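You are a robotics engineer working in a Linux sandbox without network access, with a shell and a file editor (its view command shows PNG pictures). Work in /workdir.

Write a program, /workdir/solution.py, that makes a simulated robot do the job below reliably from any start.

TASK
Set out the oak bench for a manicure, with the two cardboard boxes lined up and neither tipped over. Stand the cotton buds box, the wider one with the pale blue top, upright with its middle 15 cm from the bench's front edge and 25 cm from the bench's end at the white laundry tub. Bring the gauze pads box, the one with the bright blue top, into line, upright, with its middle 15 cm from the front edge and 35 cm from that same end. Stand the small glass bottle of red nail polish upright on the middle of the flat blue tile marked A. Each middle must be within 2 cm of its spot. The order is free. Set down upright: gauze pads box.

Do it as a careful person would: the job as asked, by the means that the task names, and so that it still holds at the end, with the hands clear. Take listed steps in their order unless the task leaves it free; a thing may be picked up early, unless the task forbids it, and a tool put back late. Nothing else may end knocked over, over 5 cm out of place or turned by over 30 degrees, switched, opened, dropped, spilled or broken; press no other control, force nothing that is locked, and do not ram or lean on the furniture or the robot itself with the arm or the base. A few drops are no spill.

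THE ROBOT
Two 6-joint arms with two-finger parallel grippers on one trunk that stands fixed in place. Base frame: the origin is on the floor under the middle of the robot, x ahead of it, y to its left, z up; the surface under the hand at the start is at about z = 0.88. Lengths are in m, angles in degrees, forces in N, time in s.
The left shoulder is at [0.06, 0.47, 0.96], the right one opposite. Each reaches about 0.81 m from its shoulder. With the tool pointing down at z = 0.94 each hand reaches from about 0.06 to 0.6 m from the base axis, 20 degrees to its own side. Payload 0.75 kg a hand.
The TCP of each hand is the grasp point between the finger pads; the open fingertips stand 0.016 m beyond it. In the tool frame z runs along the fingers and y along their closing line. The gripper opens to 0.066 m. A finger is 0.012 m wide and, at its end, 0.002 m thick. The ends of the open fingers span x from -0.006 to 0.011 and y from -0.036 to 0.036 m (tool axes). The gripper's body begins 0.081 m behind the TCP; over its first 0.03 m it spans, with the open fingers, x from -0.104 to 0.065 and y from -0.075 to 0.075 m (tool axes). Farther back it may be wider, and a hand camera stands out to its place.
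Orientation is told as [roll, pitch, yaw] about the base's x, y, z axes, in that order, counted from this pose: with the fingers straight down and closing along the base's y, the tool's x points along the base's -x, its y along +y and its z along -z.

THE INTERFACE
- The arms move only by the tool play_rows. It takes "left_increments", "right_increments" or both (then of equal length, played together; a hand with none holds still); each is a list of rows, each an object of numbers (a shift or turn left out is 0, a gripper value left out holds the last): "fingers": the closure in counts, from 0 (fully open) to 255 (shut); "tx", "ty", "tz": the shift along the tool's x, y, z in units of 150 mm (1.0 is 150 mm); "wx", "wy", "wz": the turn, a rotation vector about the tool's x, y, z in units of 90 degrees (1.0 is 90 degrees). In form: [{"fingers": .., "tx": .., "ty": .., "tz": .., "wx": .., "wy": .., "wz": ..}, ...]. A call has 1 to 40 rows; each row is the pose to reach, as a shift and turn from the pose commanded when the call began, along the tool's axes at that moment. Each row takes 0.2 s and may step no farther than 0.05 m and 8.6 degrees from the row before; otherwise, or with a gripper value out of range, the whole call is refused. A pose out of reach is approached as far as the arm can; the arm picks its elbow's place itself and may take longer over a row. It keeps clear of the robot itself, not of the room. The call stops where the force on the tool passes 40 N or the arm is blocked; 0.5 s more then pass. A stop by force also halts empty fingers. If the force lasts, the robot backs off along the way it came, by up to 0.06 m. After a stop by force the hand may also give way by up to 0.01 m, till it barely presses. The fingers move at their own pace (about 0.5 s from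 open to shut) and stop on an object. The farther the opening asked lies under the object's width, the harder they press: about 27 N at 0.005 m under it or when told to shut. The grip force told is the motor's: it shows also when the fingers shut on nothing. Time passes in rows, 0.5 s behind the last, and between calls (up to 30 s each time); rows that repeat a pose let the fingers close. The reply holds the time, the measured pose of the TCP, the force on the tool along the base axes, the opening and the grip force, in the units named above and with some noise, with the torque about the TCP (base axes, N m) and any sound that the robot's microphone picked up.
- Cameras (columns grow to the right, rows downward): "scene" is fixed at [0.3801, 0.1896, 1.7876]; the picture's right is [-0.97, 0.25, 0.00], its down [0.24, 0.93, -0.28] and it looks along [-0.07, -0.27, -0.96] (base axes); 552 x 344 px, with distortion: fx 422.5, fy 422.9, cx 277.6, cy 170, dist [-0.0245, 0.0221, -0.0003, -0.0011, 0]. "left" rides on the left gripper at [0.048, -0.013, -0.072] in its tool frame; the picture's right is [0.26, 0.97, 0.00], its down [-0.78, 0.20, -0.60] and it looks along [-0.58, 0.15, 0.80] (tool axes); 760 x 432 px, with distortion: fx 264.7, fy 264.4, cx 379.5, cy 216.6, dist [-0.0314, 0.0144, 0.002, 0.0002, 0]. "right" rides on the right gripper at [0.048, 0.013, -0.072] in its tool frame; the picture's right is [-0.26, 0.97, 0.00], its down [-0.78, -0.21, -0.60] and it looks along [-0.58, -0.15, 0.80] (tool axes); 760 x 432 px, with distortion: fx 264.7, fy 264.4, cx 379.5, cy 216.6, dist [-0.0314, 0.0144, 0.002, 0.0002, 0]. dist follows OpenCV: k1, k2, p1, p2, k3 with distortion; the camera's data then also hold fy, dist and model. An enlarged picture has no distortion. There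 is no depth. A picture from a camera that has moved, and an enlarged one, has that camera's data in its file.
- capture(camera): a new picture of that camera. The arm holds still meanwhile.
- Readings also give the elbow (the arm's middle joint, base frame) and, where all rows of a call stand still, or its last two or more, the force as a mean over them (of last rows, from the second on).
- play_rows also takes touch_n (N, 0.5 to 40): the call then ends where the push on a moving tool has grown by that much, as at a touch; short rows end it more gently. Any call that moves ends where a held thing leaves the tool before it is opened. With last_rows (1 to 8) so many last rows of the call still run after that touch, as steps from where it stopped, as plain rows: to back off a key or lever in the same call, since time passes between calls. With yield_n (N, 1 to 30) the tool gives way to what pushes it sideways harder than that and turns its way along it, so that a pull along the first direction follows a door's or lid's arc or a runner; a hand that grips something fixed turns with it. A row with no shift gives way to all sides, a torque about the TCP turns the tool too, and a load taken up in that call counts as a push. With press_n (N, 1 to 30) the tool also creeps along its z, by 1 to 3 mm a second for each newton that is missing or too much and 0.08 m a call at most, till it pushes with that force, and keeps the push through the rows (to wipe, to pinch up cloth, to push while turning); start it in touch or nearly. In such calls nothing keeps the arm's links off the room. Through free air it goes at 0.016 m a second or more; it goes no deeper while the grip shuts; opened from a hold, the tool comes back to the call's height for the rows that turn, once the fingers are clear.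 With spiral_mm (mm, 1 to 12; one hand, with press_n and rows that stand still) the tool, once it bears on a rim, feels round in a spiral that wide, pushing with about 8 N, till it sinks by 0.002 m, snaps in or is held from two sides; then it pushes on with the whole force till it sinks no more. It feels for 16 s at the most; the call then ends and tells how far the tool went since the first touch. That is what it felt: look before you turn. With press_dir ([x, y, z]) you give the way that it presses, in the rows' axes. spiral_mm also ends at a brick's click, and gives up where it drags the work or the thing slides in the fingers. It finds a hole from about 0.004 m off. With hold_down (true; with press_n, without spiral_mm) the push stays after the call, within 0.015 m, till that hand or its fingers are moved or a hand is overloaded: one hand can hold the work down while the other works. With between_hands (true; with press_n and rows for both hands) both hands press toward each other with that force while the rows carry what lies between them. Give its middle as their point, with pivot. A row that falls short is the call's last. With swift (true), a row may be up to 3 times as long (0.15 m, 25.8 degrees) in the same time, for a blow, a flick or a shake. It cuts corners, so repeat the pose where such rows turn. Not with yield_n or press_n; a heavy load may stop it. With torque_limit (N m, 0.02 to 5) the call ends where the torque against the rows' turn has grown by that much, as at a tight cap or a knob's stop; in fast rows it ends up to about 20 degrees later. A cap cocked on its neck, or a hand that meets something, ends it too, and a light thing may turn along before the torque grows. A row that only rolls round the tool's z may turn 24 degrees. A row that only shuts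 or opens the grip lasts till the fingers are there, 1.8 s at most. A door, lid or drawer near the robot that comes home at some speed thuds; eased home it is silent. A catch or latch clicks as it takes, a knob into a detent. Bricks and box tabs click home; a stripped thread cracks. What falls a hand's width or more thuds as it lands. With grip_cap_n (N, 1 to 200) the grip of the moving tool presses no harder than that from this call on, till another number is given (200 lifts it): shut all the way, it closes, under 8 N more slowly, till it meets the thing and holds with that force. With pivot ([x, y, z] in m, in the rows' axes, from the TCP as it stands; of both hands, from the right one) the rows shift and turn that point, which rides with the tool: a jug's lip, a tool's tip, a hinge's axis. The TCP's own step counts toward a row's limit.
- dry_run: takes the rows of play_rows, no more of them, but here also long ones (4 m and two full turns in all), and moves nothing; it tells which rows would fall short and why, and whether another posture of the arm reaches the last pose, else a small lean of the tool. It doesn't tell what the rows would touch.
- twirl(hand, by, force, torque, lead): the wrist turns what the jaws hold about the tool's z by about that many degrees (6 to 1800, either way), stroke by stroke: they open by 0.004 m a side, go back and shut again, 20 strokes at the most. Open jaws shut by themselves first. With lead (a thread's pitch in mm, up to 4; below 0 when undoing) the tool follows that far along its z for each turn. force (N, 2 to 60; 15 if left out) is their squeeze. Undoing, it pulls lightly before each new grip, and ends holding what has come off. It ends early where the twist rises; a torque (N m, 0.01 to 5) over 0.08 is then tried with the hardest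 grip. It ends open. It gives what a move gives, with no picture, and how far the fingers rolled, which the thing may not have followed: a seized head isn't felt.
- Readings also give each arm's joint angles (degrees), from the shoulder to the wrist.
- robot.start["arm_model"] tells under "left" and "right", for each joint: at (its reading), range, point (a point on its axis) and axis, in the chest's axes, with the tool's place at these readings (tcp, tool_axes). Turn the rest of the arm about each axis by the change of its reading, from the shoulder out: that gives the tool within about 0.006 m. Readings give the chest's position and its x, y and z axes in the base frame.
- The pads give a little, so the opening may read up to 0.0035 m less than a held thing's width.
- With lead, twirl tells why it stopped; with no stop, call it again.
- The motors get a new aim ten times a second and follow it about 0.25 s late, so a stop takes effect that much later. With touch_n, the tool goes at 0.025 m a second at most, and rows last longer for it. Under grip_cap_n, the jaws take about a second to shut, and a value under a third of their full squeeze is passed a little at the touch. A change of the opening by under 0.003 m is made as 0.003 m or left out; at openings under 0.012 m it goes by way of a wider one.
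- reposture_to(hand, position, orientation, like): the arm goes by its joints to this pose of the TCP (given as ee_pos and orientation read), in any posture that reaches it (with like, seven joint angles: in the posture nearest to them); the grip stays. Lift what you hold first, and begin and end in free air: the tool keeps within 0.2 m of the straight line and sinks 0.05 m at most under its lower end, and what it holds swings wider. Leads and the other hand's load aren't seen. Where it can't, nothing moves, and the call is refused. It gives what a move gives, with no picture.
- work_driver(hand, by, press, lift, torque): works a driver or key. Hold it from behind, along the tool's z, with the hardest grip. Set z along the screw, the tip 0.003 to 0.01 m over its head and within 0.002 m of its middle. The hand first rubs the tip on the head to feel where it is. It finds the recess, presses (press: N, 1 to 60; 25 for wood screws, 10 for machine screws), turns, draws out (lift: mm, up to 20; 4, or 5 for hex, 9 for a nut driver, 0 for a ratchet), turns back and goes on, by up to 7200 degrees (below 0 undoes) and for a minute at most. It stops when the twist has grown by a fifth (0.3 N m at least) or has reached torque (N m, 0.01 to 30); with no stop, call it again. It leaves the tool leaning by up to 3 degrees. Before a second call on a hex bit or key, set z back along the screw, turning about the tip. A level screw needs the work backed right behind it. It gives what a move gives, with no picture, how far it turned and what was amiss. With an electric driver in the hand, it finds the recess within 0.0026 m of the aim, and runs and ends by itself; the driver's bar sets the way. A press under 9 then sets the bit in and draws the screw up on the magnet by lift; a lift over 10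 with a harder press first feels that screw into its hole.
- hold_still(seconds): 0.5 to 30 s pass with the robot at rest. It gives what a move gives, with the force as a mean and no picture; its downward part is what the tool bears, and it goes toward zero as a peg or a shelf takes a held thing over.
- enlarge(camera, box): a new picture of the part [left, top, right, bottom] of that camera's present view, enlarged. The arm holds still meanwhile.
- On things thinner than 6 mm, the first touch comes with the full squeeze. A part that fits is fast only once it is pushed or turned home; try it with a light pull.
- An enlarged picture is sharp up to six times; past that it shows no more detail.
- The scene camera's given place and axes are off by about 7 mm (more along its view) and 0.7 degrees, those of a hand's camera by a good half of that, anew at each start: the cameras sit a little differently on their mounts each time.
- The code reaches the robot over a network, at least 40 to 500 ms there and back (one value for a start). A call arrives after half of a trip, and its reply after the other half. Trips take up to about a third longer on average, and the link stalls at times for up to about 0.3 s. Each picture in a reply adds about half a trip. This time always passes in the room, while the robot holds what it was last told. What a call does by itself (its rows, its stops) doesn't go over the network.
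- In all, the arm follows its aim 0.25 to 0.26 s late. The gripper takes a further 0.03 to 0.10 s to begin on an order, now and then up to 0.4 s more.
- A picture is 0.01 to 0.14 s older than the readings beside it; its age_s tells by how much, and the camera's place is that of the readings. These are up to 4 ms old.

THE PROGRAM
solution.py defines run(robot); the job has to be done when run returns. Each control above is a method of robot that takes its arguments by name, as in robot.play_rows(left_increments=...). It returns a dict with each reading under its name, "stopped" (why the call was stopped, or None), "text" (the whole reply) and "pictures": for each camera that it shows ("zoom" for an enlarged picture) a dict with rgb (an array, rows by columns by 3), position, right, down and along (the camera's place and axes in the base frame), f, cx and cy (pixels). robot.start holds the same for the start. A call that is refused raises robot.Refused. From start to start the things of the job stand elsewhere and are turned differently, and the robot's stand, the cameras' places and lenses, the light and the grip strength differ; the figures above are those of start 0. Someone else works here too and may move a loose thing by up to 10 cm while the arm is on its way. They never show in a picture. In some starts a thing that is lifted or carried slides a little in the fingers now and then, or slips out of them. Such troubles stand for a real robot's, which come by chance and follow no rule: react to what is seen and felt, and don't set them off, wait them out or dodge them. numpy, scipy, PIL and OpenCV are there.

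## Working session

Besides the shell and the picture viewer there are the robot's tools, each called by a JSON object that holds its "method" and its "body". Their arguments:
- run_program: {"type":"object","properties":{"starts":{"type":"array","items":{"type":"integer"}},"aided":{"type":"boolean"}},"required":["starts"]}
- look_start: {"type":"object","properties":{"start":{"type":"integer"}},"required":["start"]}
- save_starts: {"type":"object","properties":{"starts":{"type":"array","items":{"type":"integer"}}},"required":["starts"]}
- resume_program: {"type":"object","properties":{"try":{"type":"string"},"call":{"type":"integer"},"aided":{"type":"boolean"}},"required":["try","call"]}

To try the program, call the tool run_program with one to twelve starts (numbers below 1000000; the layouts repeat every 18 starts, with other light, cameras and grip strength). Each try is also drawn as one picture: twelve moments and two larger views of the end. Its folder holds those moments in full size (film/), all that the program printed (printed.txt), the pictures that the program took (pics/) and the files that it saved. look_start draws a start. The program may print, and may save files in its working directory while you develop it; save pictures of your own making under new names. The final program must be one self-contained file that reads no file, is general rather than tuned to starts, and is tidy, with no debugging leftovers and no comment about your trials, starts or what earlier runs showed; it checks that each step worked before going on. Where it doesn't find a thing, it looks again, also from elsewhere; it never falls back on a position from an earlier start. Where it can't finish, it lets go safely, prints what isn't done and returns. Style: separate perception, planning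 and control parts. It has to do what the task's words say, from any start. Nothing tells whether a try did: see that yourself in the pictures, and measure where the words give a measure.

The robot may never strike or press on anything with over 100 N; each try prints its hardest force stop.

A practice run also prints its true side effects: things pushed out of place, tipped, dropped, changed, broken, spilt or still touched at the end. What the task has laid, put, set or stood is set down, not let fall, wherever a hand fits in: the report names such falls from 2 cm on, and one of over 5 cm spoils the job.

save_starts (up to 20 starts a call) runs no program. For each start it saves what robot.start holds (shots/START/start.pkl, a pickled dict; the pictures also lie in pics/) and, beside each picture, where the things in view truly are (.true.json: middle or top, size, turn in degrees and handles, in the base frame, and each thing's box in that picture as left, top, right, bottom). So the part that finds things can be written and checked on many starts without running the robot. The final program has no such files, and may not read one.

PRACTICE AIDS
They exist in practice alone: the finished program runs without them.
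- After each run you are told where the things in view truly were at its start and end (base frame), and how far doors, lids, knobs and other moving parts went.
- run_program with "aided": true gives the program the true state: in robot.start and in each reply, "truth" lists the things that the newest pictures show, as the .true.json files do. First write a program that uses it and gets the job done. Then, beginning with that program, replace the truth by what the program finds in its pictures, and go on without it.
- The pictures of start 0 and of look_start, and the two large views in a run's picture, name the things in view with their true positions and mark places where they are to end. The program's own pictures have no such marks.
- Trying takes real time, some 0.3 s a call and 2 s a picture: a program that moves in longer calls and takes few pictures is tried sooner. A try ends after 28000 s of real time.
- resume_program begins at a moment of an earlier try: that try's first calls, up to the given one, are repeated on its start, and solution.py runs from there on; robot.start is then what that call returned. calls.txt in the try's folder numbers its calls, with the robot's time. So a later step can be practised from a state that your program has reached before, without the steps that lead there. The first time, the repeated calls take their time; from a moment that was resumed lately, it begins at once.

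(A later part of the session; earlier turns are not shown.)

```bash
cd /workdir && cat src/20_survey.py src/30_linkage.py
```

```text
# ---------------------------------------------------------------------------------------------
# Perception: one estimate of the bench, the things and the errors of cameras and hands
# ---------------------------------------------------------------------------------------------

BENCH = "bench"
BENCH_EDGES = ((BENCH, 0), (BENCH, 1))
UNKNOWN = np.diag([0.2, 0.2, 1.0]) ** 2
NEARBY = np.diag([0.01, 0.01, 0.1]) ** 2
WORK_REGION = (0.15, -0.65, 0.78, 0.60)
CELL = 0.01
GRID = np.stack(np.meshgrid(np.arange(WORK_REGION[0], WORK_REGION[2], CELL),
                            np.arange(WORK_REGION[1], WORK_REGION[3], CELL), indexing="ij"), axis=-1)
HAND_ERROR = np.diag([0.006] * 3 + [2.5 * DEGREE] * 3) ** 2


@dataclass(eq=False)
class View:
    """A picture, the camera that took it and, for a hand's camera, the tool's reading."""
    picture: Picture
    source: str
    tool: Frame = None


@dataclass(eq=False)
class Sighting:
    """The edges of a thing, or one edge of the bench, as found in a picture.

    Of the `whole` number of points on its outline, some are in view and some of those were found.
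    """
    part: object
    body: object
    foot: float
    pose: np.ndarray
    edges: list
    found: int = 0
    in_view: int = 0
    whole: int = 0

    @property
    def share(self):
        return self.found / max(self.in_view, 1)

    def shows(self, share_in_view, share_of_whole):
        return self.share >= share_in_view and self.found >= max(LEAST_POINTS, share_of_whole * self.whole)


class Survey:
    """A Kalman filter whose measurements are the edges found in pictures."""

    def __init__(self, scene_picture):
        along = scene_picture.given.axes[:, 2]
        scene = block_diag(0.007 ** 2 * np.eye(3) + 0.012 ** 2 * np.outer(along, along),
                           (0.6 * DEGREE) ** 2 * np.eye(3))
        blocks = {"scene": scene, "left": HAND_ERROR, "right": HAND_ERROR,
                  BENCH: np.diag([0.2, 0.3, 0.1]) ** 2, **{thing: UNKNOWN for thing in THINGS}}
        ends = np.cumsum([len(block) for block in blocks.values()])
        self.at = {key: slice(end - len(blocks[key]), end) for key, end in zip(blocks, ends)}
        self.cov = block_diag(*blocks.values())
        self.mean = np.zeros(len(self.cov))
        self.mean[self.at[BENCH]] = [0.24, -0.45, 0.0]
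        self.known = set()
        self.mounts = {}
        self.last_tools = {}
        self.clutter = np.zeros(GRID.shape[:2], bool)

    def pose(self, body):
        return self.mean[self.at[body]].copy() if body in self.known or body == BENCH else None

    def layout(self):
        return {thing: self.pose(thing) for thing in THINGS if thing in self.known}

    def frame(self, body):
        return placed(body, self.pose(body), self.layout())

    def true_tool(self, hand, tool, state=None):
        """Where a tool that reads `tool` truly is."""
        error = (self.mean if state is None else state)[self.at[hand]]
        return tool.nudged(error[:3], error[3:])

    def reading_for(self, hand, tool):
        """What a tool has to read in order to be truly at `tool`."""
        error = self.mean[self.at[hand]]
        return tool.nudged(-error[:3], -error[3:])

    def camera(self, view, state):
        if view.source in HANDS:
            return self.true_tool(view.source, view.tool, state) @ self.mounts[view.source]
        error = state[self.at["scene"]]
        return view.picture.given.nudged(error[:3], error[3:])

    def forget(self, thing):
        self.known.discard(thing)
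        self.cov = self._loosened(self.cov, thing)

    def expect(self, thing, pose):
        """Notes where a thing has been put, until a picture tells better."""
        self.known.add(thing)
        self.mean[self.at[thing]] = pose
        self.cov = self._loosened(self.cov, thing, NEARBY)

    def _loosened(self, cov, body, prior=UNKNOWN):
        cov, at = cov.copy(), self.at[body]
        cov[at, :] = cov[:, at] = 0.0
        cov[at, at] = prior
        return cov

    def _drift(self, hand, tool):
        """A hand's error changes with its posture, the more the farther it has gone."""
        last = self.last_tools.get(hand, tool)
        gone = np.linalg.norm(tool.origin - last.origin) + 0.2 * np.linalg.norm(rotvec_of(tool.axes @ last.axes.T))
        kept, at = np.exp(-(gone + 0.004) / 0.8), self.at[hand]
        self.mean[at] *= kept
        self.cov[at, :] *= kept
        self.cov[:, at] *= kept
        self.cov[at, at] += (1 - kept ** 2) * HAND_ERROR
        self.last_tools[hand] = tool

    def _misses(self, view, state, sighting):
        camera, frame = self.camera(view, state), standing(state[self.at[sighting.body]], sighting.foot)
        return np.concatenate([misses(view.picture, camera, frame, edges) for edges in sighting.edges])

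    def _solve(self, view, mean, cov, sightings, state, robust=True):
        """The most likely (state, covariance, cost), given a prior and some sightings."""
        prior = np.linalg.inv(cov)
        indices = np.arange(len(mean))
        for _ in range(4):
            information, gradient = prior.copy(), prior @ (state - mean)
            cost = (state - mean) @ gradient
            for sighting in sightings:
                used = np.concatenate([indices[self.at[view.source]], indices[self.at[sighting.body]]])
                miss = self._misses(view, state, sighting)
                slopes = np.column_stack([self._misses(view, state + 1e-6 * (indices == k), sighting) - miss
                                          for k in used]) / 1e-6
                weights = (1 / (1 + (miss / 0.7) ** 2) if robust else np.ones(len(miss))) / 3
                information[np.ix_(used, used)] += slopes.T @ (slopes * weights[:, None])
                gradient[used] += slopes.T @ (weights * miss)
                cost += weights @ miss ** 2
            state = state - np.linalg.solve(information, gradient)
        return state, np.linalg.inv(information), cost

    def _sight(self, view, part, pose, prior):
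        """Fits one thing or bench edge on its own, starting at `pose`, and tells how well it shows."""
        body = BENCH if part in BENCH_EDGES else part
        picture, at = view.picture, self.at[body]
        foot = foot_height(body, pose, self.pose(TILE))
        mean, cov = self.mean.copy(), self._loosened(self.cov, body, prior)
        mean[at] = pose
        state = mean
        for reach in (5, 3, 2):
            camera, frame = self.camera(view, state), standing(state[at], foot)
            eye = frame.to_own(camera.origin)
            outlines = [bench_outline(eye, part[1])] if body == BENCH else thing_outlines(body, eye)
            outlines = [outline for outline in outlines if outline.cue or reach < 5]
            edges = [trace(picture, camera, frame, outline, reach) for outline in outlines]
            if sum(len(e.points) for e in edges) < LEAST_POINTS:
                break
            state, _, _ = self._solve(view, mean, cov, [Sighting(part, body, foot, pose, edges)], state)
        camera, frame = self.camera(view, state), standing(state[at], foot)
        edges = [fitting(picture, camera, frame, e) for e in edges]
        cued = [(outline, e) for outline, e in zip(outlines, edges) if outline.cue]
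        return Sighting(part, body, foot, state[at], edges, found=sum(len(e.points) for _, e in cued),
                        in_view=sum(e.in_view for _, e in cued), whole=sum(len(o.points) for o, _ in cued))

    def _sight_thing(self, view, thing):
        """Looks for a thing at its last place and, unless it plainly stands there, all round.

        Returns a sighting or None, and whether that last place is in view and empty.
        """
        picture, camera, old = view.picture, self.camera(view, self.mean), self.pose(thing)
        best, vacated = None, False
        if old is not None:
            foot = foot_height(thing, old, self.pose(TILE))
            near = self._sight(view, thing, nearest_fit(picture, camera, thing, foot, old), NEARBY)
            vacated = near.in_view > max(2 * LEAST_POINTS, 0.3 * near.whole) and near.share < 0.25
            if near.shows(0.6, 0.2):
                best = near
        if camera.origin[2] > BENCH_Z + thing.size[2] + 0.02 and not (best and best.share > 0.88):
            region = WORK_REGION if old is None or vacated else (*(old[:2] - 0.2), *(old[:2] + 0.2))
            for pose in likely_poses(picture, camera, thing, self.pose(TILE), region)[:3]:
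                if old is not None:
                    pose[2] = old[2] + wrap(pose[2] - old[2], SYMMETRY[thing.shape])
                found = self._sight(view, thing, pose, UNKNOWN)
                if found.shows(0.68, 0.45) and (best is None or found.found > 1.1 * best.found):
                    best = found
        return best, vacated

    def _sight_bench(self, view, edge, pose):
        part = (BENCH, edge)
        play = 0.05 if part in self.known else (0.14, 0.3)[edge]
        twist = (6 if view.source in HANDS or (BENCH, 0) not in self.known and edge == 0 else 1.5) * DEGREE
        pose = likely_bench(view.picture, self.camera(view, self.mean), pose, edge, play, twist)
        if pose is None:
            return None
        sighting = self._sight(view, part, pose, UNKNOWN)
        return sighting if sighting.shows(0.6, 0.12) else None

    def _behind(self, view, layout, body):
        """The view with those things masked out that may stand between the camera and a body."""
        camera = self.camera(view, self.mean)
        ranges = {thing: np.linalg.norm(pose[:2] - camera.origin[:2]) for thing, pose in layout.items()}
        if body in (TILE, BENCH):
            before = [thing for thing in layout if thing is not body]
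        else:
            before = [thing for thing in layout if thing is not TILE and ranges[thing] < ranges.get(body, 0.0)]
        hulls = [placed(thing, layout[thing], layout).to_base(corners(thing, 0.002)) for thing in before]
        return replace(view, picture=view.picture.without(camera, hulls, 2))

    def take_in(self, view, held=None):
        """Updates the estimate with a picture. Returns the things and bench edges seen in it."""
        if view.source in HANDS:
            self._drift(view.source, view.tool)
        layout, sightings = self.layout(), []
        for thing in (thing for thing in THINGS if thing is not held):
            sighting, vacated = self._sight_thing(self._behind(view, layout, thing), thing)
            if sighting:
                layout[thing] = sighting.pose
                sightings.append(sighting)
            elif vacated:
                self.forget(thing)
        bare = self._behind(view, layout, BENCH)
        front = self._sight_bench(bare, 0, self.pose(BENCH))
        end = self._sight_bench(bare, 1, front.pose if front and (BENCH, 1) not in self.known else self.pose(BENCH))
        sightings += [sighting for sighting in (front, end) if sighting]
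        self._absorb(view, sightings)
        if view.source == "scene":
            self._map_clutter(bare)
        return {sighting.part for sighting in sightings}

    def _map_clutter(self, view):
        """Notes the cells of the bench top at which something other than bare oak shows."""
        picture = view.picture
        pixels = picture.project(self.camera(view, self.mean), np.dstack([GRID, np.full(GRID.shape[:2], BENCH_Z)]))
        shown = picture.sample(picture.clear, pixels) > 0.99
        covered = (picture.sample(picture.cues["bare"], pixels) < 0.5) & shown
        covered = cv2.morphologyEx(covered.astype(np.uint8), cv2.MORPH_OPEN, np.ones((2, 2), np.uint8)) > 0
        self.clutter = np.where(shown, covered, self.clutter)

    def _absorb(self, view, sightings):
        """Solves for all sightings together, dropping old places that no longer fit."""
        def solve(loose, used):
            mean, cov = self.mean.copy(), self.cov
            for sighting in loose:
                mean[self.at[sighting.body]] = sighting.pose
                cov = self._loosened(cov, sighting.body)
            return self._solve(view, mean, cov, used, mean, robust=False)

        loose = [s for s in sightings if s.body != BENCH and (s.body not in self.known or view.source == "scene")]
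        best = solve(loose, sightings)
        while best[2] > 25:
            trials = [(solve(loose, [t for t in sightings if t is not s]) if s.body == BENCH
                       else solve(loose + [s], sightings), s) for s in sightings if s not in loose]
            trial, culprit = min(trials, key=lambda t: t[0][2], default=(best, None))
            if trial[2] > best[2] - 25:
                break
            best = trial
            if culprit.body == BENCH:
                sightings.remove(culprit)
            else:
                loose.append(culprit)
        self.mean, self.cov, _ = best
        self.known.update(sighting.part for sighting in sightings)


def hand_view(survey, hand, data, reply, load=()):
    """A hand camera's picture, with the fingers and the load (given in the tool frame) masked out."""
    fingers = both_fingers(reply[hand + "_grip_width"])
    return View(Picture(data).without(survey.mounts[hand], [*fingers, *load], 4), hand, read_tool(reply, hand))


def scene_view(survey, data, reply, load=()):
    """A picture of the scene camera, with the arms and the load (given in the base frame) masked out."""
    view = View(Picture(data), "scene")
    cube = lattice(*[[-0.045, 0.045]] * 3)
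    bodies = list(load)
    for hand in HANDS:
        tool = read_tool(reply, hand)
        bodies += [tool.to_base(block_corners(block)) for block in HAND_BLOCKS]
        bodies += [tool.to_base(finger) for finger in both_fingers(reply[hand + "_grip_width"])]
        bodies.append(np.vstack([reply[hand + "_elbow"] + cube, tool.to_base(UP * WRIST_Z) + cube]))
    margin = round(0.012 * view.picture.focal[0])
    return replace(view, picture=view.picture.without(survey.camera(view, survey.mean), bodies, margin))


# ---------------------------------------------------------------------------------------------
# Planning: what an arm can reach
# ---------------------------------------------------------------------------------------------

WRIST_AXES = np.array([[0.0, 0.0, -1.0], [0.0, 1.0, 0.0], [1.0, 0.0, 0.0]])


def excess(amount, scale):
    """A cost that is zero up to zero and grows with the square beyond."""
    return (np.maximum(amount, 0.0) / scale) ** 2


class Linkage:
    """An arm with its elbow up. Its angles: swing, shoulder, elbow, forearm roll, wrist bend, tool roll."""

    def __init__(self, model, chest):
        self.shoulder, elbow, wrist = chest.to_base(np.array(model["point"])[[1, 3, 5]])
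        self.upper_arm = np.linalg.norm(elbow - self.shoulder)
        self.forearm = np.linalg.norm(wrist - elbow)

    def stretch(self, tool):
        return np.linalg.norm(tool.to_base(UP * WRIST_Z) - self.shoulder)

    def angles(self, tool):
        x, y, z = tool.to_base(UP * WRIST_Z) - self.shoulder
        a, b = self.upper_arm, self.forearm
        elbow = np.arccos(np.clip((x * x + y * y + z * z - a * a - b * b) / (2 * a * b), -1, 1))
        swing = np.arctan2(y, x)
        shoulder = -np.arctan2(z, np.hypot(x, y)) - np.arctan2(b * np.sin(elbow), a + b * np.cos(elbow))
        m = (yawed(swing) @ pitched(shoulder + elbow)).T @ tool.axes @ WRIST_AXES
        return np.array([swing, shoulder, elbow, np.arctan2(m[1, 0], -m[2, 0]),
                         np.arccos(np.clip(m[0, 0], -1, 1)), np.arctan2(m[0, 1], m[0, 2])])

    def tool(self, angles):
        swing, shoulder, elbow, forearm_roll, bend, tool_roll = angles
        upper, fore = yawed(swing) @ pitched(shoulder), yawed(swing) @ pitched(shoulder + elbow)
        wrist = self.shoulder + self.upper_arm * upper[:, 0] + self.forearm * fore[:, 0]
        axes = fore @ turn([forearm_roll, 0, 0]) @ pitched(bend) @ turn([tool_roll, 0, 0]) @ WRIST_AXES.T
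        return Frame(wrist - WRIST_Z * axes[:, 2], axes)

    def strain(self, tool, lenient=False):
        """How awkward a pose is: about 0 where it is easy, infinite where it is out of the question."""
        stretch = self.stretch(tool)
        most_stretch, least_bend = (0.588, 11) if lenient else (0.58, 14)
        if not 0.2 < stretch < most_stretch:
            return np.inf
        forearm_roll, bend, tool_roll = self.angles(tool)[3:] / DEGREE
        if not least_bend < bend < 118 or abs(forearm_roll) > 95 or abs(tool_roll) > 150:
            return np.inf
        return (excess(stretch - 0.53, 0.035) + excess(30 - bend, 15)
                + excess(abs(forearm_roll), 70) + excess(abs(tool_roll), 150))
```

```bash
cd /workdir && cat src/10_picture.py; head -40 runs/025_start50/trace.txt
```

```text
# ---------------------------------------------------------------------------------------------
# Perception: pictures and outlines
# ---------------------------------------------------------------------------------------------

OAK_CHROMA = np.array([0.18, -0.33])
NEAREST = 0.012
LEAST_POINTS = 10


def ramp(values, low, high):
    return np.clip((values - low) / (high - low), 0.0, 1.0).astype(np.float32)


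class Picture:
    """An undistorted picture with its colour cues, each a map of values from 0 to 1."""

    def __init__(self, data):
        axes = np.array([data["right"], data["down"], data["along"]], float).T
        self.given = Frame(np.array(data["position"], float), Rotation.from_matrix(axes).as_matrix())
        self.focal = np.array([data["f"], data.get("fy", data["f"])])
        self.centre = np.array([data["cx"], data["cy"]])
        rgb = np.ascontiguousarray(data["rgb"], np.float32)
        self.height, self.width = rgb.shape[:2]
        self.clear = np.ones(rgb.shape[:2], np.float32)
        if "dist" in data:
            rgb = self._undistorted(rgb, np.array(data["dist"], float))
        self.rgb = cv2.GaussianBlur(rgb, (0, 0), 0.7)
        self.cues = self._colour_cues()

    def _undistorted(self, rgb, dist):
        lens = np.array([[self.focal[0], 0, self.centre[0]], [0, self.focal[1], self.centre[1]], [0, 0, 1]])
        maps = cv2.initUndistortRectifyMap(lens, dist, None, lens, (self.width, self.height), cv2.CV_32F)
        self.clear = cv2.remap(self.clear, *maps, cv2.INTER_NEAREST)
        return cv2.remap(rgb, *maps, cv2.INTER_LINEAR, borderMode=cv2.BORDER_REPLICATE)

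    def _colour_cues(self):
        """Colour classes, after the oak in view has been used to balance colour and exposure."""
        logs = np.log(self.rgb + 8)
        chroma = np.dstack([logs[..., 0] - logs[..., 1], logs[..., 2] - logs[..., 1]])
        level = self.rgb.max(axis=2)
        oak = (np.abs(chroma - OAK_CHROMA) < [0.13, 0.13]).all(axis=2) & (level > 110)
        oak_level = 190.0
        if oak.mean() > 0.03:
            chroma += np.clip(OAK_CHROMA - np.median(chroma[oak], axis=0), -0.08, 0.08)
            oak_level = np.median(level[oak])
        redness, blueness = chroma[..., 0], chroma[..., 1] - chroma[..., 0]
        level = level / oak_level
        lit = ramp(level, 0.22, 0.40)
        bright = ramp(-redness, 0.17, 0.32) * ramp(level, 0.12, 0.25)
        cool = np.maximum(ramp(blueness, -0.42, -0.14) * lit, bright)
        return {"red": ramp(redness, 0.40, 0.70) * ramp(level, 0.15, 0.30),
                "bright": bright,
                "pale": ramp(blueness, -0.02, 0.06) * (1 - bright) * ramp(level, 0.45, 0.60),
                "cool": cool,
                "pale outline": cool - 0.5 * bright,
                "bright outline": 0.5 * cool + 0.5 * bright,
                "oak": ramp(level * (1 - np.exp(blueness)), 0.05, 0.30),
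                "bare": (np.abs(chroma - OAK_CHROMA) < [0.14, 0.17]).all(axis=2).astype(np.float32),
                "dark": 1 - ramp(level, 0.30, 0.60)}

    def project(self, camera, points):
        own = camera.to_own(points)
        return own[..., :2] / np.maximum(own[..., 2:], 1e-4) * self.focal + self.centre

    def sample(self, image, pixels):
        """Values of a map at pixels of any shape; zero outside the picture."""
        flat = np.clip(pixels, -9, 9999).reshape(-1, 2).astype(np.float32)
        padded = np.vstack([flat, np.zeros((-len(flat) % 256 or 256, 2), np.float32)]).reshape(-1, 256, 2)
        values = cv2.remap(image, padded, None, cv2.INTER_LINEAR)
        return values.reshape(-1, *image.shape[2:])[:len(flat)].reshape(*pixels.shape[:-1], *image.shape[2:])

    def hull_mask(self, camera, points, margin):
        """The pixels that a convex body covers, and `margin` pixels round them."""
        mask = np.zeros((self.height, self.width), np.uint8)
        own = camera.to_own(points)
        ahead, behind = own[own[:, 2] >= NEAREST], own[own[:, 2] < NEAREST]
        if len(ahead):
            cuts = [a + (b - a) * (a[2] - NEAREST) / (a[2] - b[2]) for a in ahead for b in behind]
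            pixels = self.project(camera, camera.to_base(np.vstack([ahead, *cuts])))
            hull = cv2.convexHull(np.round(pixels).astype(np.int32))
            cv2.fillConvexPoly(mask, hull, 1)
            cv2.polylines(mask, [hull], True, 1, max(1, 2 * margin))
        return mask.astype(np.float32)

    def without(self, camera, bodies, margin):
        """This picture with some convex bodies masked out."""
        masked = copy.copy(self)
        for points in bodies:
            masked.clear = masked.clear * (1 - self.hull_mask(camera, points, margin))
        return masked


@dataclass(eq=False)
class Outline:
    """Points on a body's edges, each with the direction that leads out of it as the eye sees it.

    Going outward, the named cue falls; with no cue, the colour changes in some way.
    """
    points: np.ndarray
    outward: np.ndarray
    cue: str


def outline_along(segments, eye, inner, cue, spacing):
    points, tangents = [np.zeros((0, 3))], [np.zeros((0, 3))]
    for a, b in segments:
        count = max(1, round(np.linalg.norm(b - a) / spacing))
        points.append(a + np.outer((np.arange(count) + 0.5) / count, b - a))
        tangents.append(np.tile(b - a, (count, 1)))
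    points = np.vstack(points)
    outward = unit(np.cross(np.vstack(tangents), points - eye))
    outward *= np.sign(np.sum(outward * (points - inner), axis=1))[:, None]
    return Outline(points, outward, cue)


def rim(points, eye):
    """Index pairs of the edges that bound a convex body as the eye sees it."""
    rays = unit(points - eye)
    ahead = unit(rays.mean(axis=0))
    across = np.linalg.svd(ahead[None])[2][1:]
    flat = rays @ across.T / np.maximum(rays @ ahead, 0.02)[:, None]
    hull = cv2.convexHull(flat.astype(np.float32), returnPoints=False).ravel()
    return list(zip(hull, np.roll(hull, -1)))


def silhouette(points, eye, cue, spacing):
    segments = [(points[i], points[j]) for i, j in rim(points, eye)]
    return outline_along(segments, eye, points.mean(axis=0), cue, spacing)


def box_creases(thing, eye, spacing):
    """The edges between two faces of a box that both face the eye."""
    points, middle = corners(thing), UP * thing.size[2] / 2
    half = np.array(thing.size) / 2
    facing = np.sign(eye - middle) * (np.abs(eye - middle) - half > 0.04 * np.linalg.norm(eye - middle))
    sides = np.sign(points - middle)
    segments = [(points[i], points[j]) for i, j in itertools.combinations(range(8), 2)
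                if np.sum((sides[i] == sides[j]) & (sides[i] == facing)) == 2]
    return outline_along(segments, eye, middle, None, spacing)


def bottle_outlines(eye):
    """The red body's rim where the cap leaves it free, and the cap's top."""
    body = silhouette(rings(BOTTLE_BODY, 32), eye, "red", 0.003)
    rays = body.points[:, None] + np.linspace(0, 0.08, 41)[:, None] * unit(eye - body.points)[:, None]
    covered = ((np.linalg.norm(rays[..., :2], axis=2) < 0.0115) & (rays[..., 2] > BOTTLE_BODY[-1][1])
               & (rays[..., 2] < BOTTLE.size[2] + 0.002)).any(axis=1)
    outlines = [Outline(body.points[~covered], body.outward[~covered], "red")]
    if unit(eye - UP * BOTTLE.size[2])[2] > 0.4:
        outlines.append(silhouette(rings(BOTTLE_CAP[-1:], 16), eye, "cool", 0.004))
    return outlines


def thing_outlines(thing, eye):
    """The outlines of a thing in its own frame, for an eye given in that frame."""
    if thing.shape == "bottle":
        return bottle_outlines(eye)
    if thing.shape == "tile":
        return [silhouette(corners(thing), eye, "bright", 0.004)]
    return [silhouette(corners(thing), eye, thing.colour + " outline", 0.004), box_creases(thing, eye, 0.004)]


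def bench_outline(eye, edge):
    """The front edge (0) or the end (1) of the bench, whose frame lies at the corner between them."""
    corner = -UP * BENCH_THICKNESS * (eye[edge] < 0)
    far = ([0.0, 0.95, 0.0], [0.42, 0.0, 0.0])[edge]
    return outline_along([(corner, corner + far)], eye, np.array([0.3, 0.5, 0.0]), "oak", 0.008)


def colour_spots(thing):
    """Points in the thing's own frame at which its colour shows from above."""
    length, width, height = thing.size
    if thing.shape == "bottle":
        return rings([(0.0125, 0.030)], 12)
    if thing.shape == "tile":
        return rings([(0.021, height)], 12)
    return np.array([[x * length, y * width, height] for x in np.linspace(-0.4, 0.4, 5) for y in (-0.3, 0.0, 0.3)])


@dataclass(eq=False)
class Edges:
    """Where the points of an outline were found: a pixel on the edge, and the edge's normal."""
    points: np.ndarray
    pixels: np.ndarray
    normals: np.ndarray
    slack: np.ndarray
    in_view: int

    def only(self, chosen):
        return Edges(self.points[chosen], self.pixels[chosen], self.normals[chosen], self.slack[chosen], self.in_view)


def trace(picture, camera, frame, outline, reach):
    """Looks across an outline for its edge, up to `reach` times each point's slack away."""
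    points = frame.to_base(outline.points)
    depth = camera.to_own(points)[:, 2]
    pixels = picture.project(camera, points)
    keep = (depth > 2 * NEAREST) & (picture.sample(picture.clear, pixels) > 0.99)
    points, depth, pixels = points[keep], depth[keep], pixels[keep]
    outward = outline.outward[keep] @ frame.axes.T
    tangent = np.cross(outward, points - camera.origin)
    along = unit(picture.project(camera, points + 1e-4 * unit(tangent)) - pixels)
    normals = along[:, ::-1] * [1, -1]
    normals *= np.sign(np.sum(normals * (picture.project(camera, points + 1e-4 * outward) - pixels), axis=1))[:, None]
    slack = 0.8 + 0.0005 * picture.focal[0] / depth
    if not len(points):
        return Edges(outline.points[keep], pixels, normals, slack, 0)

    span = int(np.ceil(reach * slack.max())) + 5
    offsets = np.arange(-span, span + 1.0)
    across = pixels[:, None] + offsets[:, None] * normals[:, None]
    colours = picture.sample(picture.rgb, across)
    change = np.linalg.norm(np.roll(colours, -1, axis=1) - np.roll(colours, 1, axis=1), axis=2)

    def mean_at(values, shifts):
        return np.mean([np.roll(values, -shift, axis=1) for shift in shifts], axis=0)

    if outline.cue:
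        cue = picture.sample(picture.cues[outline.cue], across)
        step = mean_at(cue, (-3, -2, -1)) - mean_at(cue, (1, 2, 3))
        score = np.where(step > 0.25, step * np.sqrt(change), 0.0)
    else:
        score = np.where(change > 9, np.sqrt(change), 0.0)
    nearness = 1 - 0.5 * (offsets / (reach * slack[:, None])) ** 2
    score *= np.where(nearness >= 0.5, nearness, 0.0)
    score *= mean_at(picture.sample(picture.clear, across), (-2, 0, 2)) > 0.99

    rows, best = np.arange(len(points)), score.argmax(axis=1)
    found = score[rows, best] > 0
    window = np.clip(best[:, None] + np.arange(-2, 3), 0, 2 * span)
    weights = change[rows[:, None], window] ** 3 + 1e-9
    shift = np.sum(weights * offsets[window], axis=1) / weights.sum(axis=1)
    pixels = pixels + shift[:, None] * normals
    return Edges(outline.points[keep], pixels, normals, slack, len(points)).only(found)


def misses(picture, camera, frame, edges):
    """How far each point's image lies from its edge, in units of its slack."""
    gaps = picture.project(camera, frame.to_base(edges.points)) - edges.pixels
    return np.sum(gaps * edges.normals, axis=1) / edges.slack


def fitting(picture, camera, frame, edges):
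    """The edges that lie on the outline, or evenly just inside it, as where bright surroundings bleed in."""
    miss = misses(picture, camera, frame, edges)
    return edges.only(np.abs(miss - np.clip(miss.sum() / max(len(miss), 1), 0.0, 0.9)) < 1.0)


def contrast(picture, camera, frame, outlines, shifts, probe, least):
    """For each shift of a body: the mean fall of the cues across its outlines.

    The mean is taken over at least `least` points, so that a body barely in view scores low.
    """
    total, count = 0.0, 0.0
    for outline in outlines:
        if outline.cue and len(outline.points):
            points = frame.to_base(outline.points)
            pixel = np.linalg.norm(points - camera.origin, axis=1, keepdims=True) / picture.focal[0]
            step = outline.outward @ frame.axes.T * np.maximum(probe, 2.5 * pixel)
            sides = [picture.project(camera, side + shifts[:, None]) for side in (points - step, points + step)]
            seen = picture.sample(picture.clear, sides[0]) * picture.sample(picture.clear, sides[1])
            inner, outer = (picture.sample(picture.cues[outline.cue], side) for side in sides)
            total, count = total + np.sum((inner - outer) * seen, axis=1), count + seen.sum(axis=1)
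    return total / np.maximum(count, least)


def best_pose(picture, camera, thing, foot, middle, shifts, yaws):
    """The (score, pose) among shifts from `middle` and yaws that suits the picture best."""
    shifts = np.column_stack([shifts, np.zeros(len(shifts))])
    best = (-np.inf, None)
    for yaw in yaws:
        frame = standing([*middle, yaw], foot)
        outlines = [Outline(o.points[::2], o.outward[::2], o.cue)
                    for o in thing_outlines(thing, frame.to_own(camera.origin))]
        least = 0.5 * sum(len(o.points) for o in outlines if o.cue)
        spots = picture.project(camera, frame.to_base(colour_spots(thing)) + shifts[:, None])
        seen = picture.sample(picture.clear, spots)
        coloured = picture.sample(picture.cues[thing.colour], spots) * seen
        colour = coloured.sum(axis=1) / np.maximum(seen.sum(axis=1), 4)
        scores = np.minimum(colour, 0.8) * (0.2 + contrast(picture, camera, frame, outlines, shifts, 0.004, least))
        k = scores.argmax()
        best = max(best, (scores[k], np.array([*(middle + shifts[k, :2]), yaw])), key=lambda found: found[0])
    return best


def nearest_fit(picture, camera, thing, foot, pose):
    """The pose within a centimetre or so of `pose` at which the thing's outline shows best."""
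    frame = standing(pose, foot)
    outlines = thing_outlines(thing, frame.to_own(camera.origin))
    shifts = lattice(span(0.012, 0.002), span(0.012, 0.002), [0.0])
    least = 0.25 * sum(len(outline.points) for outline in outlines if outline.cue)
    scores = contrast(picture, camera, frame, outlines, shifts, 0.003, least) - 5 * np.linalg.norm(shifts, axis=1)
    return pose + shifts[scores.argmax()]


def likely_poses(picture, camera, thing, tile, region):
    """Poses within region = (x0, y0, x1, y1) at which the thing may be standing, best first."""
    cell = 0.004
    xs, ys = np.arange(region[0], region[2], cell), np.arange(region[1], region[3], cell)
    cells = lattice(xs, ys, [BENCH_Z + colour_spots(thing)[0, 2]]).reshape(len(xs), len(ys), 3)
    pixels = picture.project(camera, cells)
    coloured = picture.sample(picture.cues[thing.colour] * picture.clear, pixels) > 0.5
    patches = cv2.morphologyEx(coloured.astype(np.uint8), cv2.MORPH_CLOSE, np.ones((3, 3), np.uint8))
    count, labels, stats, _ = cv2.connectedComponentsWithStats(patches)
    smallest = {"box": 40, "tile": 25, "bottle": 4}[thing.shape]
    period = SYMMETRY[thing.shape]
    found = []
    for label in sorted(range(1, count), key=lambda k: -stats[k, cv2.CC_STAT_AREA])[:5]:
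        if stats[label, cv2.CC_STAT_AREA] < smallest:
            break
        patch = (labels == label).astype(np.uint8)
        middle = cells[patch > 0][:, :2].mean(axis=0)
        places = cells[cv2.dilate(patch, np.ones((7, 7), np.uint8)) > 0][:, :2]
        places = places[np.argsort(np.linalg.norm(places - middle, axis=1))[:1500]]
        foot = foot_height(thing, middle, tile)
        _, pose = best_pose(picture, camera, thing, foot, middle, places - middle, np.arange(0, period, np.radians(10)))
        foot = foot_height(thing, pose, tile)
        yaws = pose[2] + span(min(np.radians(7.5), period / 4), np.radians(2.5))
        found.append(best_pose(picture, camera, thing, foot, pose[:2], lattice(*[span(0.012, 0.002)] * 2), yaws))
    return [pose for score, pose in sorted(found, key=lambda f: -f[0]) if score > 0.22]


def likely_bench(picture, camera, pose, edge, play, twist):
    """The bench pose near `pose` at which its front edge (0) or its end (1) shows best, or None."""
    best = (0.4, None)
    for yaw in pose[2] + span(twist, np.radians(0.5)):
        frame = standing([pose[0], pose[1], yaw])
        outline = bench_outline(frame.to_own(camera.origin), edge)
        shifts = np.outer(span(play, 0.003), frame.axes[:, edge])
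        scores = contrast(picture, camera, frame, [outline], shifts, 0.004, 16)
        k = scores.argmax()
        if scores[k] > best[0]:
            best = (scores[k], np.array([*(pose[:2] + shifts[k, :2]), yaw]))
    return best[1]


def locate_hand_camera(picture, tool):
    """The hand camera's frame in the tool frame, from where it sees the open fingertips, or None."""
    camera, own = tool.inverse() @ picture.given, standing([0, 0, 0], 0)
    outlines = []
    for side in (-1, 1):
        a, b, c, d, e = tip = finger_corners(side, FULL_OPENING)[:5]
        segments = [(b + 0.08 * (a - b), b + 0.5 * (a - b)), (c, d), (d + 0.08 * (e - d), d + 0.5 * (e - d))]
        outlines.append(outline_along(segments, camera.origin, tip.mean(axis=0), "dark", 0.002))
    shifts = lattice(*[span(0.016, 0.002)] * 3)
    camera = camera.nudged(-shifts[contrast(picture, camera, own, outlines, shifts, 0.0015, 10).argmax()])
    for reach in (3, 2, 1.5):
        edges = [trace(picture, camera, own, outline, reach) for outline in outlines]
        if any(len(e.points) < 0.6 * len(o.points) for e, o in zip(edges, outlines)):
            return None

        def residuals(shift):
            return np.concatenate([misses(picture, camera.nudged(shift), own, e) for e in edges])

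        fit = least_squares(residuals, np.zeros(3), loss="cauchy", f_scale=0.3, x_scale=0.001)
        camera = camera.nudged(fit.x)
    return camera if np.median(np.abs(fit.fun)) < 0.3 else None


def grip_in_view(picture, camera, thing, grip):
    """The grip on a held thing as the hand's camera shows it, or None if the thing does not show.

    The thing may have slid from where `grip` has it, and swung between the pads. A change is
    a shift and a turn along the thing's axes; its other three parts only take up small errors.
    """
    held = grip.inverse()
    play = np.array([0.003, 0.001, 0.004, 0.015, 0.06, 0.015])

    def moved(change):
        return (Frame(np.zeros(3), turn(held.axes @ change[3:])) @ held).nudged(held.axes @ change[:3])

    def outlines_at(frame):
        return thing_outlines(thing, frame.to_own(camera.origin))[:2 if thing.shape == "box" else 1]

    def score(change):
        frame, shifts = moved(change), np.outer(span(0.004, 0.002), held.axes[:, 0])
        outlines = outlines_at(frame)
        least = 0.35 * len(outlines[0].points)
        return contrast(picture, camera, frame, outlines, shifts, 0.002, least).max() - 0.8 * abs(change[4])

    start = change = max(lattice([0], [0], np.arange(-0.036, 0.007, 0.003), [0], span(0.3, 0.1), [0]), key=score)
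    for reach in (4, 3, 2):
        edges = [trace(picture, camera, moved(change), outline, reach) for outline in outlines_at(moved(change))]

        def residuals(step):
            miss = np.concatenate([misses(picture, camera, moved(change + step * play), e) for e in edges])
            return np.concatenate([np.arcsinh(2 * miss) / 3, (change - start) / play + step])

        change = change + play * least_squares(residuals, np.zeros(6)).x
    found = np.sum(np.abs(misses(picture, camera, moved(change), edges[0])) < 1.3)
    if found < max(LEAST_POINTS, 0.5 * edges[0].in_view):
        return None
    return moved(change * [1, 0, 1, 0, 1, 0]).inverse()
  look0 scene EFbcgt e[0.5, 1.5, 3.4][-0.3, -0.1, 0.0] B(0.212,-0.469,-1) c(0.422,0.020,89) g(0.365,0.091,88) b(0.540,-0.163,16) t(0.572,-0.069,31)
  look1 left  e[0.0, 0.0, 0.0][0.0, 0.0, 0.0] B(0.212,-0.469,-1) c(0.422,0.020,89) g(0.365,0.091,88) b(0.540,-0.163,16) t(0.572,-0.069,31)
  look2 right EFbgt e[0.4, -4.0, 2.0][1.2, 3.7, 1.5] B(0.207,-0.456,-1) c(0.418,0.031,89) g(0.362,0.102,89) b(0.535,-0.154,19) t(0.568,-0.056,30)
CLEAR_HANDS
SURVEY_BENCH
  #1 repo l n0 t2.3 p[0.359, 0.6728, 1.033] o[-1.3, 2.4, 0.0] F[-11.4, -9.0, -6.8] w0.0661 g0.2  
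  #2 play l n11 t5.1 p[0.3009, 0.5, 1.1204] o[-0.2, -0.1, 0.2] F[4.6, 2.5, -1.2] w0.0661 g0.1  
     err [0.9, 0.0, 0.4] [-0.2, -0.1, 0.2]
  #3 repo r n0 t5.9 p[0.3127, -0.1666, 1.0486] o[-1.0, 0.7, 0.0] F[-10.4, -12.3, -8.2] w0.0661 g0.2  
  #4 play r n13 t9.1 p[0.2798, -0.4206, 1.1219] o[0.0, 0.1, 0.1] F[1.2, 1.5, -8.5] w0.0661 g0.0  
     err [-0.2, -0.6, 1.9] [-0.0, 0.1, 0.1]
  look3 scene EFbcgt e[1.0, 10.2, 5.2][-0.2, 0.1, -0.2] B(0.207,-0.457,-1) c(0.418,0.031,89) g(0.361,0.102,88) b(0.534,-0.153,30) t(0.567,-0.057,31)
PLAN nail polish bottle right lean40 grip[-6.4, 0.0, 56.7] [ 0.534 -0.153  0.589]->[ 0.567 -0.057  0.683] cost1.1 True
CLOSE_IN
  #6 play r n15 t13.1 p[0.4816, -0.1844, 1.0188] o[-4.1, -42.3, 34.6] F[2.5, 0.2, 7.7] w0.0661 g0.1  
     err [0.9, -0.6, 2.0] [0.0, 0.1, -0.2]
  look4 right bt e[6.0, -9.4, -5.2][-0.5, 1.3, -0.8] B(0.206,-0.452,-1) g(0.358,0.107,88) b(0.532,-0.149,45) t(0.565,-0.051,31)
  #8 play r n6 t15.5 p[0.4912, -0.1623, 0.9933] o[-0.7, -41.7, 35.0] F[-12.0, -7.9, -0.8] w0.0661 g0.1  
     err [0.3, 0.5, 1.0] [0.1, -0.4, 0.0]
  look5 right bt e[6.9, -9.9, -4.6][-0.1, 1.0, 0.1] B(0.205,-0.452,-1) g(0.357,0.107,88) b(0.531,-0.149,42) t(0.565,-0.050,31)
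  #10 play r n8 t18.2 p[0.5203, -0.142, 0.9407] o[-0.8, -41.0, 34.4] F[-11.8, -10.2, 1.2] w0.0661 g0.0  
     err [1.4, 0.6, -0.6] [-0.0, -0.2, 0.2]
  look6 right bt e[8.2, -11.1, -3.6][-0.8, 0.9, -0.0] B(0.205,-0.451,-1) g(0.357,0.108,88) b(0.531,-0.148,42) t(0.564,-0.049,32)
  #12 play r n2 t19.5 p[0.517, -0.1406, 0.9376] o[0.5, -40.8, 33.3] F[13.4, 9.5, -0.6] w0.0661 g0.1  
     err [-0.1, -0.0, -2.6] [-0.1, 0.5, -0.2]
GRASP
  #13 play r n2 t23.7 p[0.5154, -0.1392, 0.9371] o[0.4, -40.9, 34.0] F[1.6, 1.7, 0.5] w0.0178 g7.7  
  TAKEN [-0.7, 0.0, -3.1]
CARRY
  #14 play r n5 t25.3 p[0.5149, -0.1399, 0.9485] o[0.5, -40.5, 34.1] F[-0.2, 0.6, -10.7] w0.0178 g8.0  
     err [-1.7, 1.0, -5.6] [-0.2, 0.4, 0.2]
  #15 play r n2 t26.3 p[0.517, -0.1398, 0.953] o[-0.1, -40.8, 34.7] F[-0.2, 0.0, -10.1] w0.0178 g7.3  
     err [0.4, 1.1, -1.1] [-0.4, -0.1, 0.4]
  look7 scene EFcgt e[-3.2, 15.9, 7.5][-0.1, 0.2, -0.0] B(0.205,-0.452,-1) c(0.414,0.037,89) g(0.357,0.108,89) t(0.564,-0.051,31)
  HOLD [-0.1, -0.0, 0.1] [-0.0, -0.1, -0.0]
  look8 right t e[8.0, -11.7, -3.4][-0.6, 0.6, -0.1] B(0.205,-0.452,-1) c(0.414,0.038,89) g(0.357,0.108,89) t(0.565,-0.051,31)
  #18 play r n10 t30.1 p[0.5788, -0.0906, 0.9608] o[0.3, -40.2, 37.1] F[-17.8, -13.4, -4.1] w0.0178 g8.1  
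     err [-0.2, -1.0, -1.3] [-0.2, 0.3, -0.2]
  look9 scene Fcgt e[-3.4, 16.1, 7.2][-0.1, 0.1, -0.0] B(0.205,-0.451,-1) c(0.414,0.037,89) g(0.357,0.108,88) t(0.565,-0.053,30)
  HOLD [2.3, -0.0, 23.6] [0.0, -3.5, -0.0]
```

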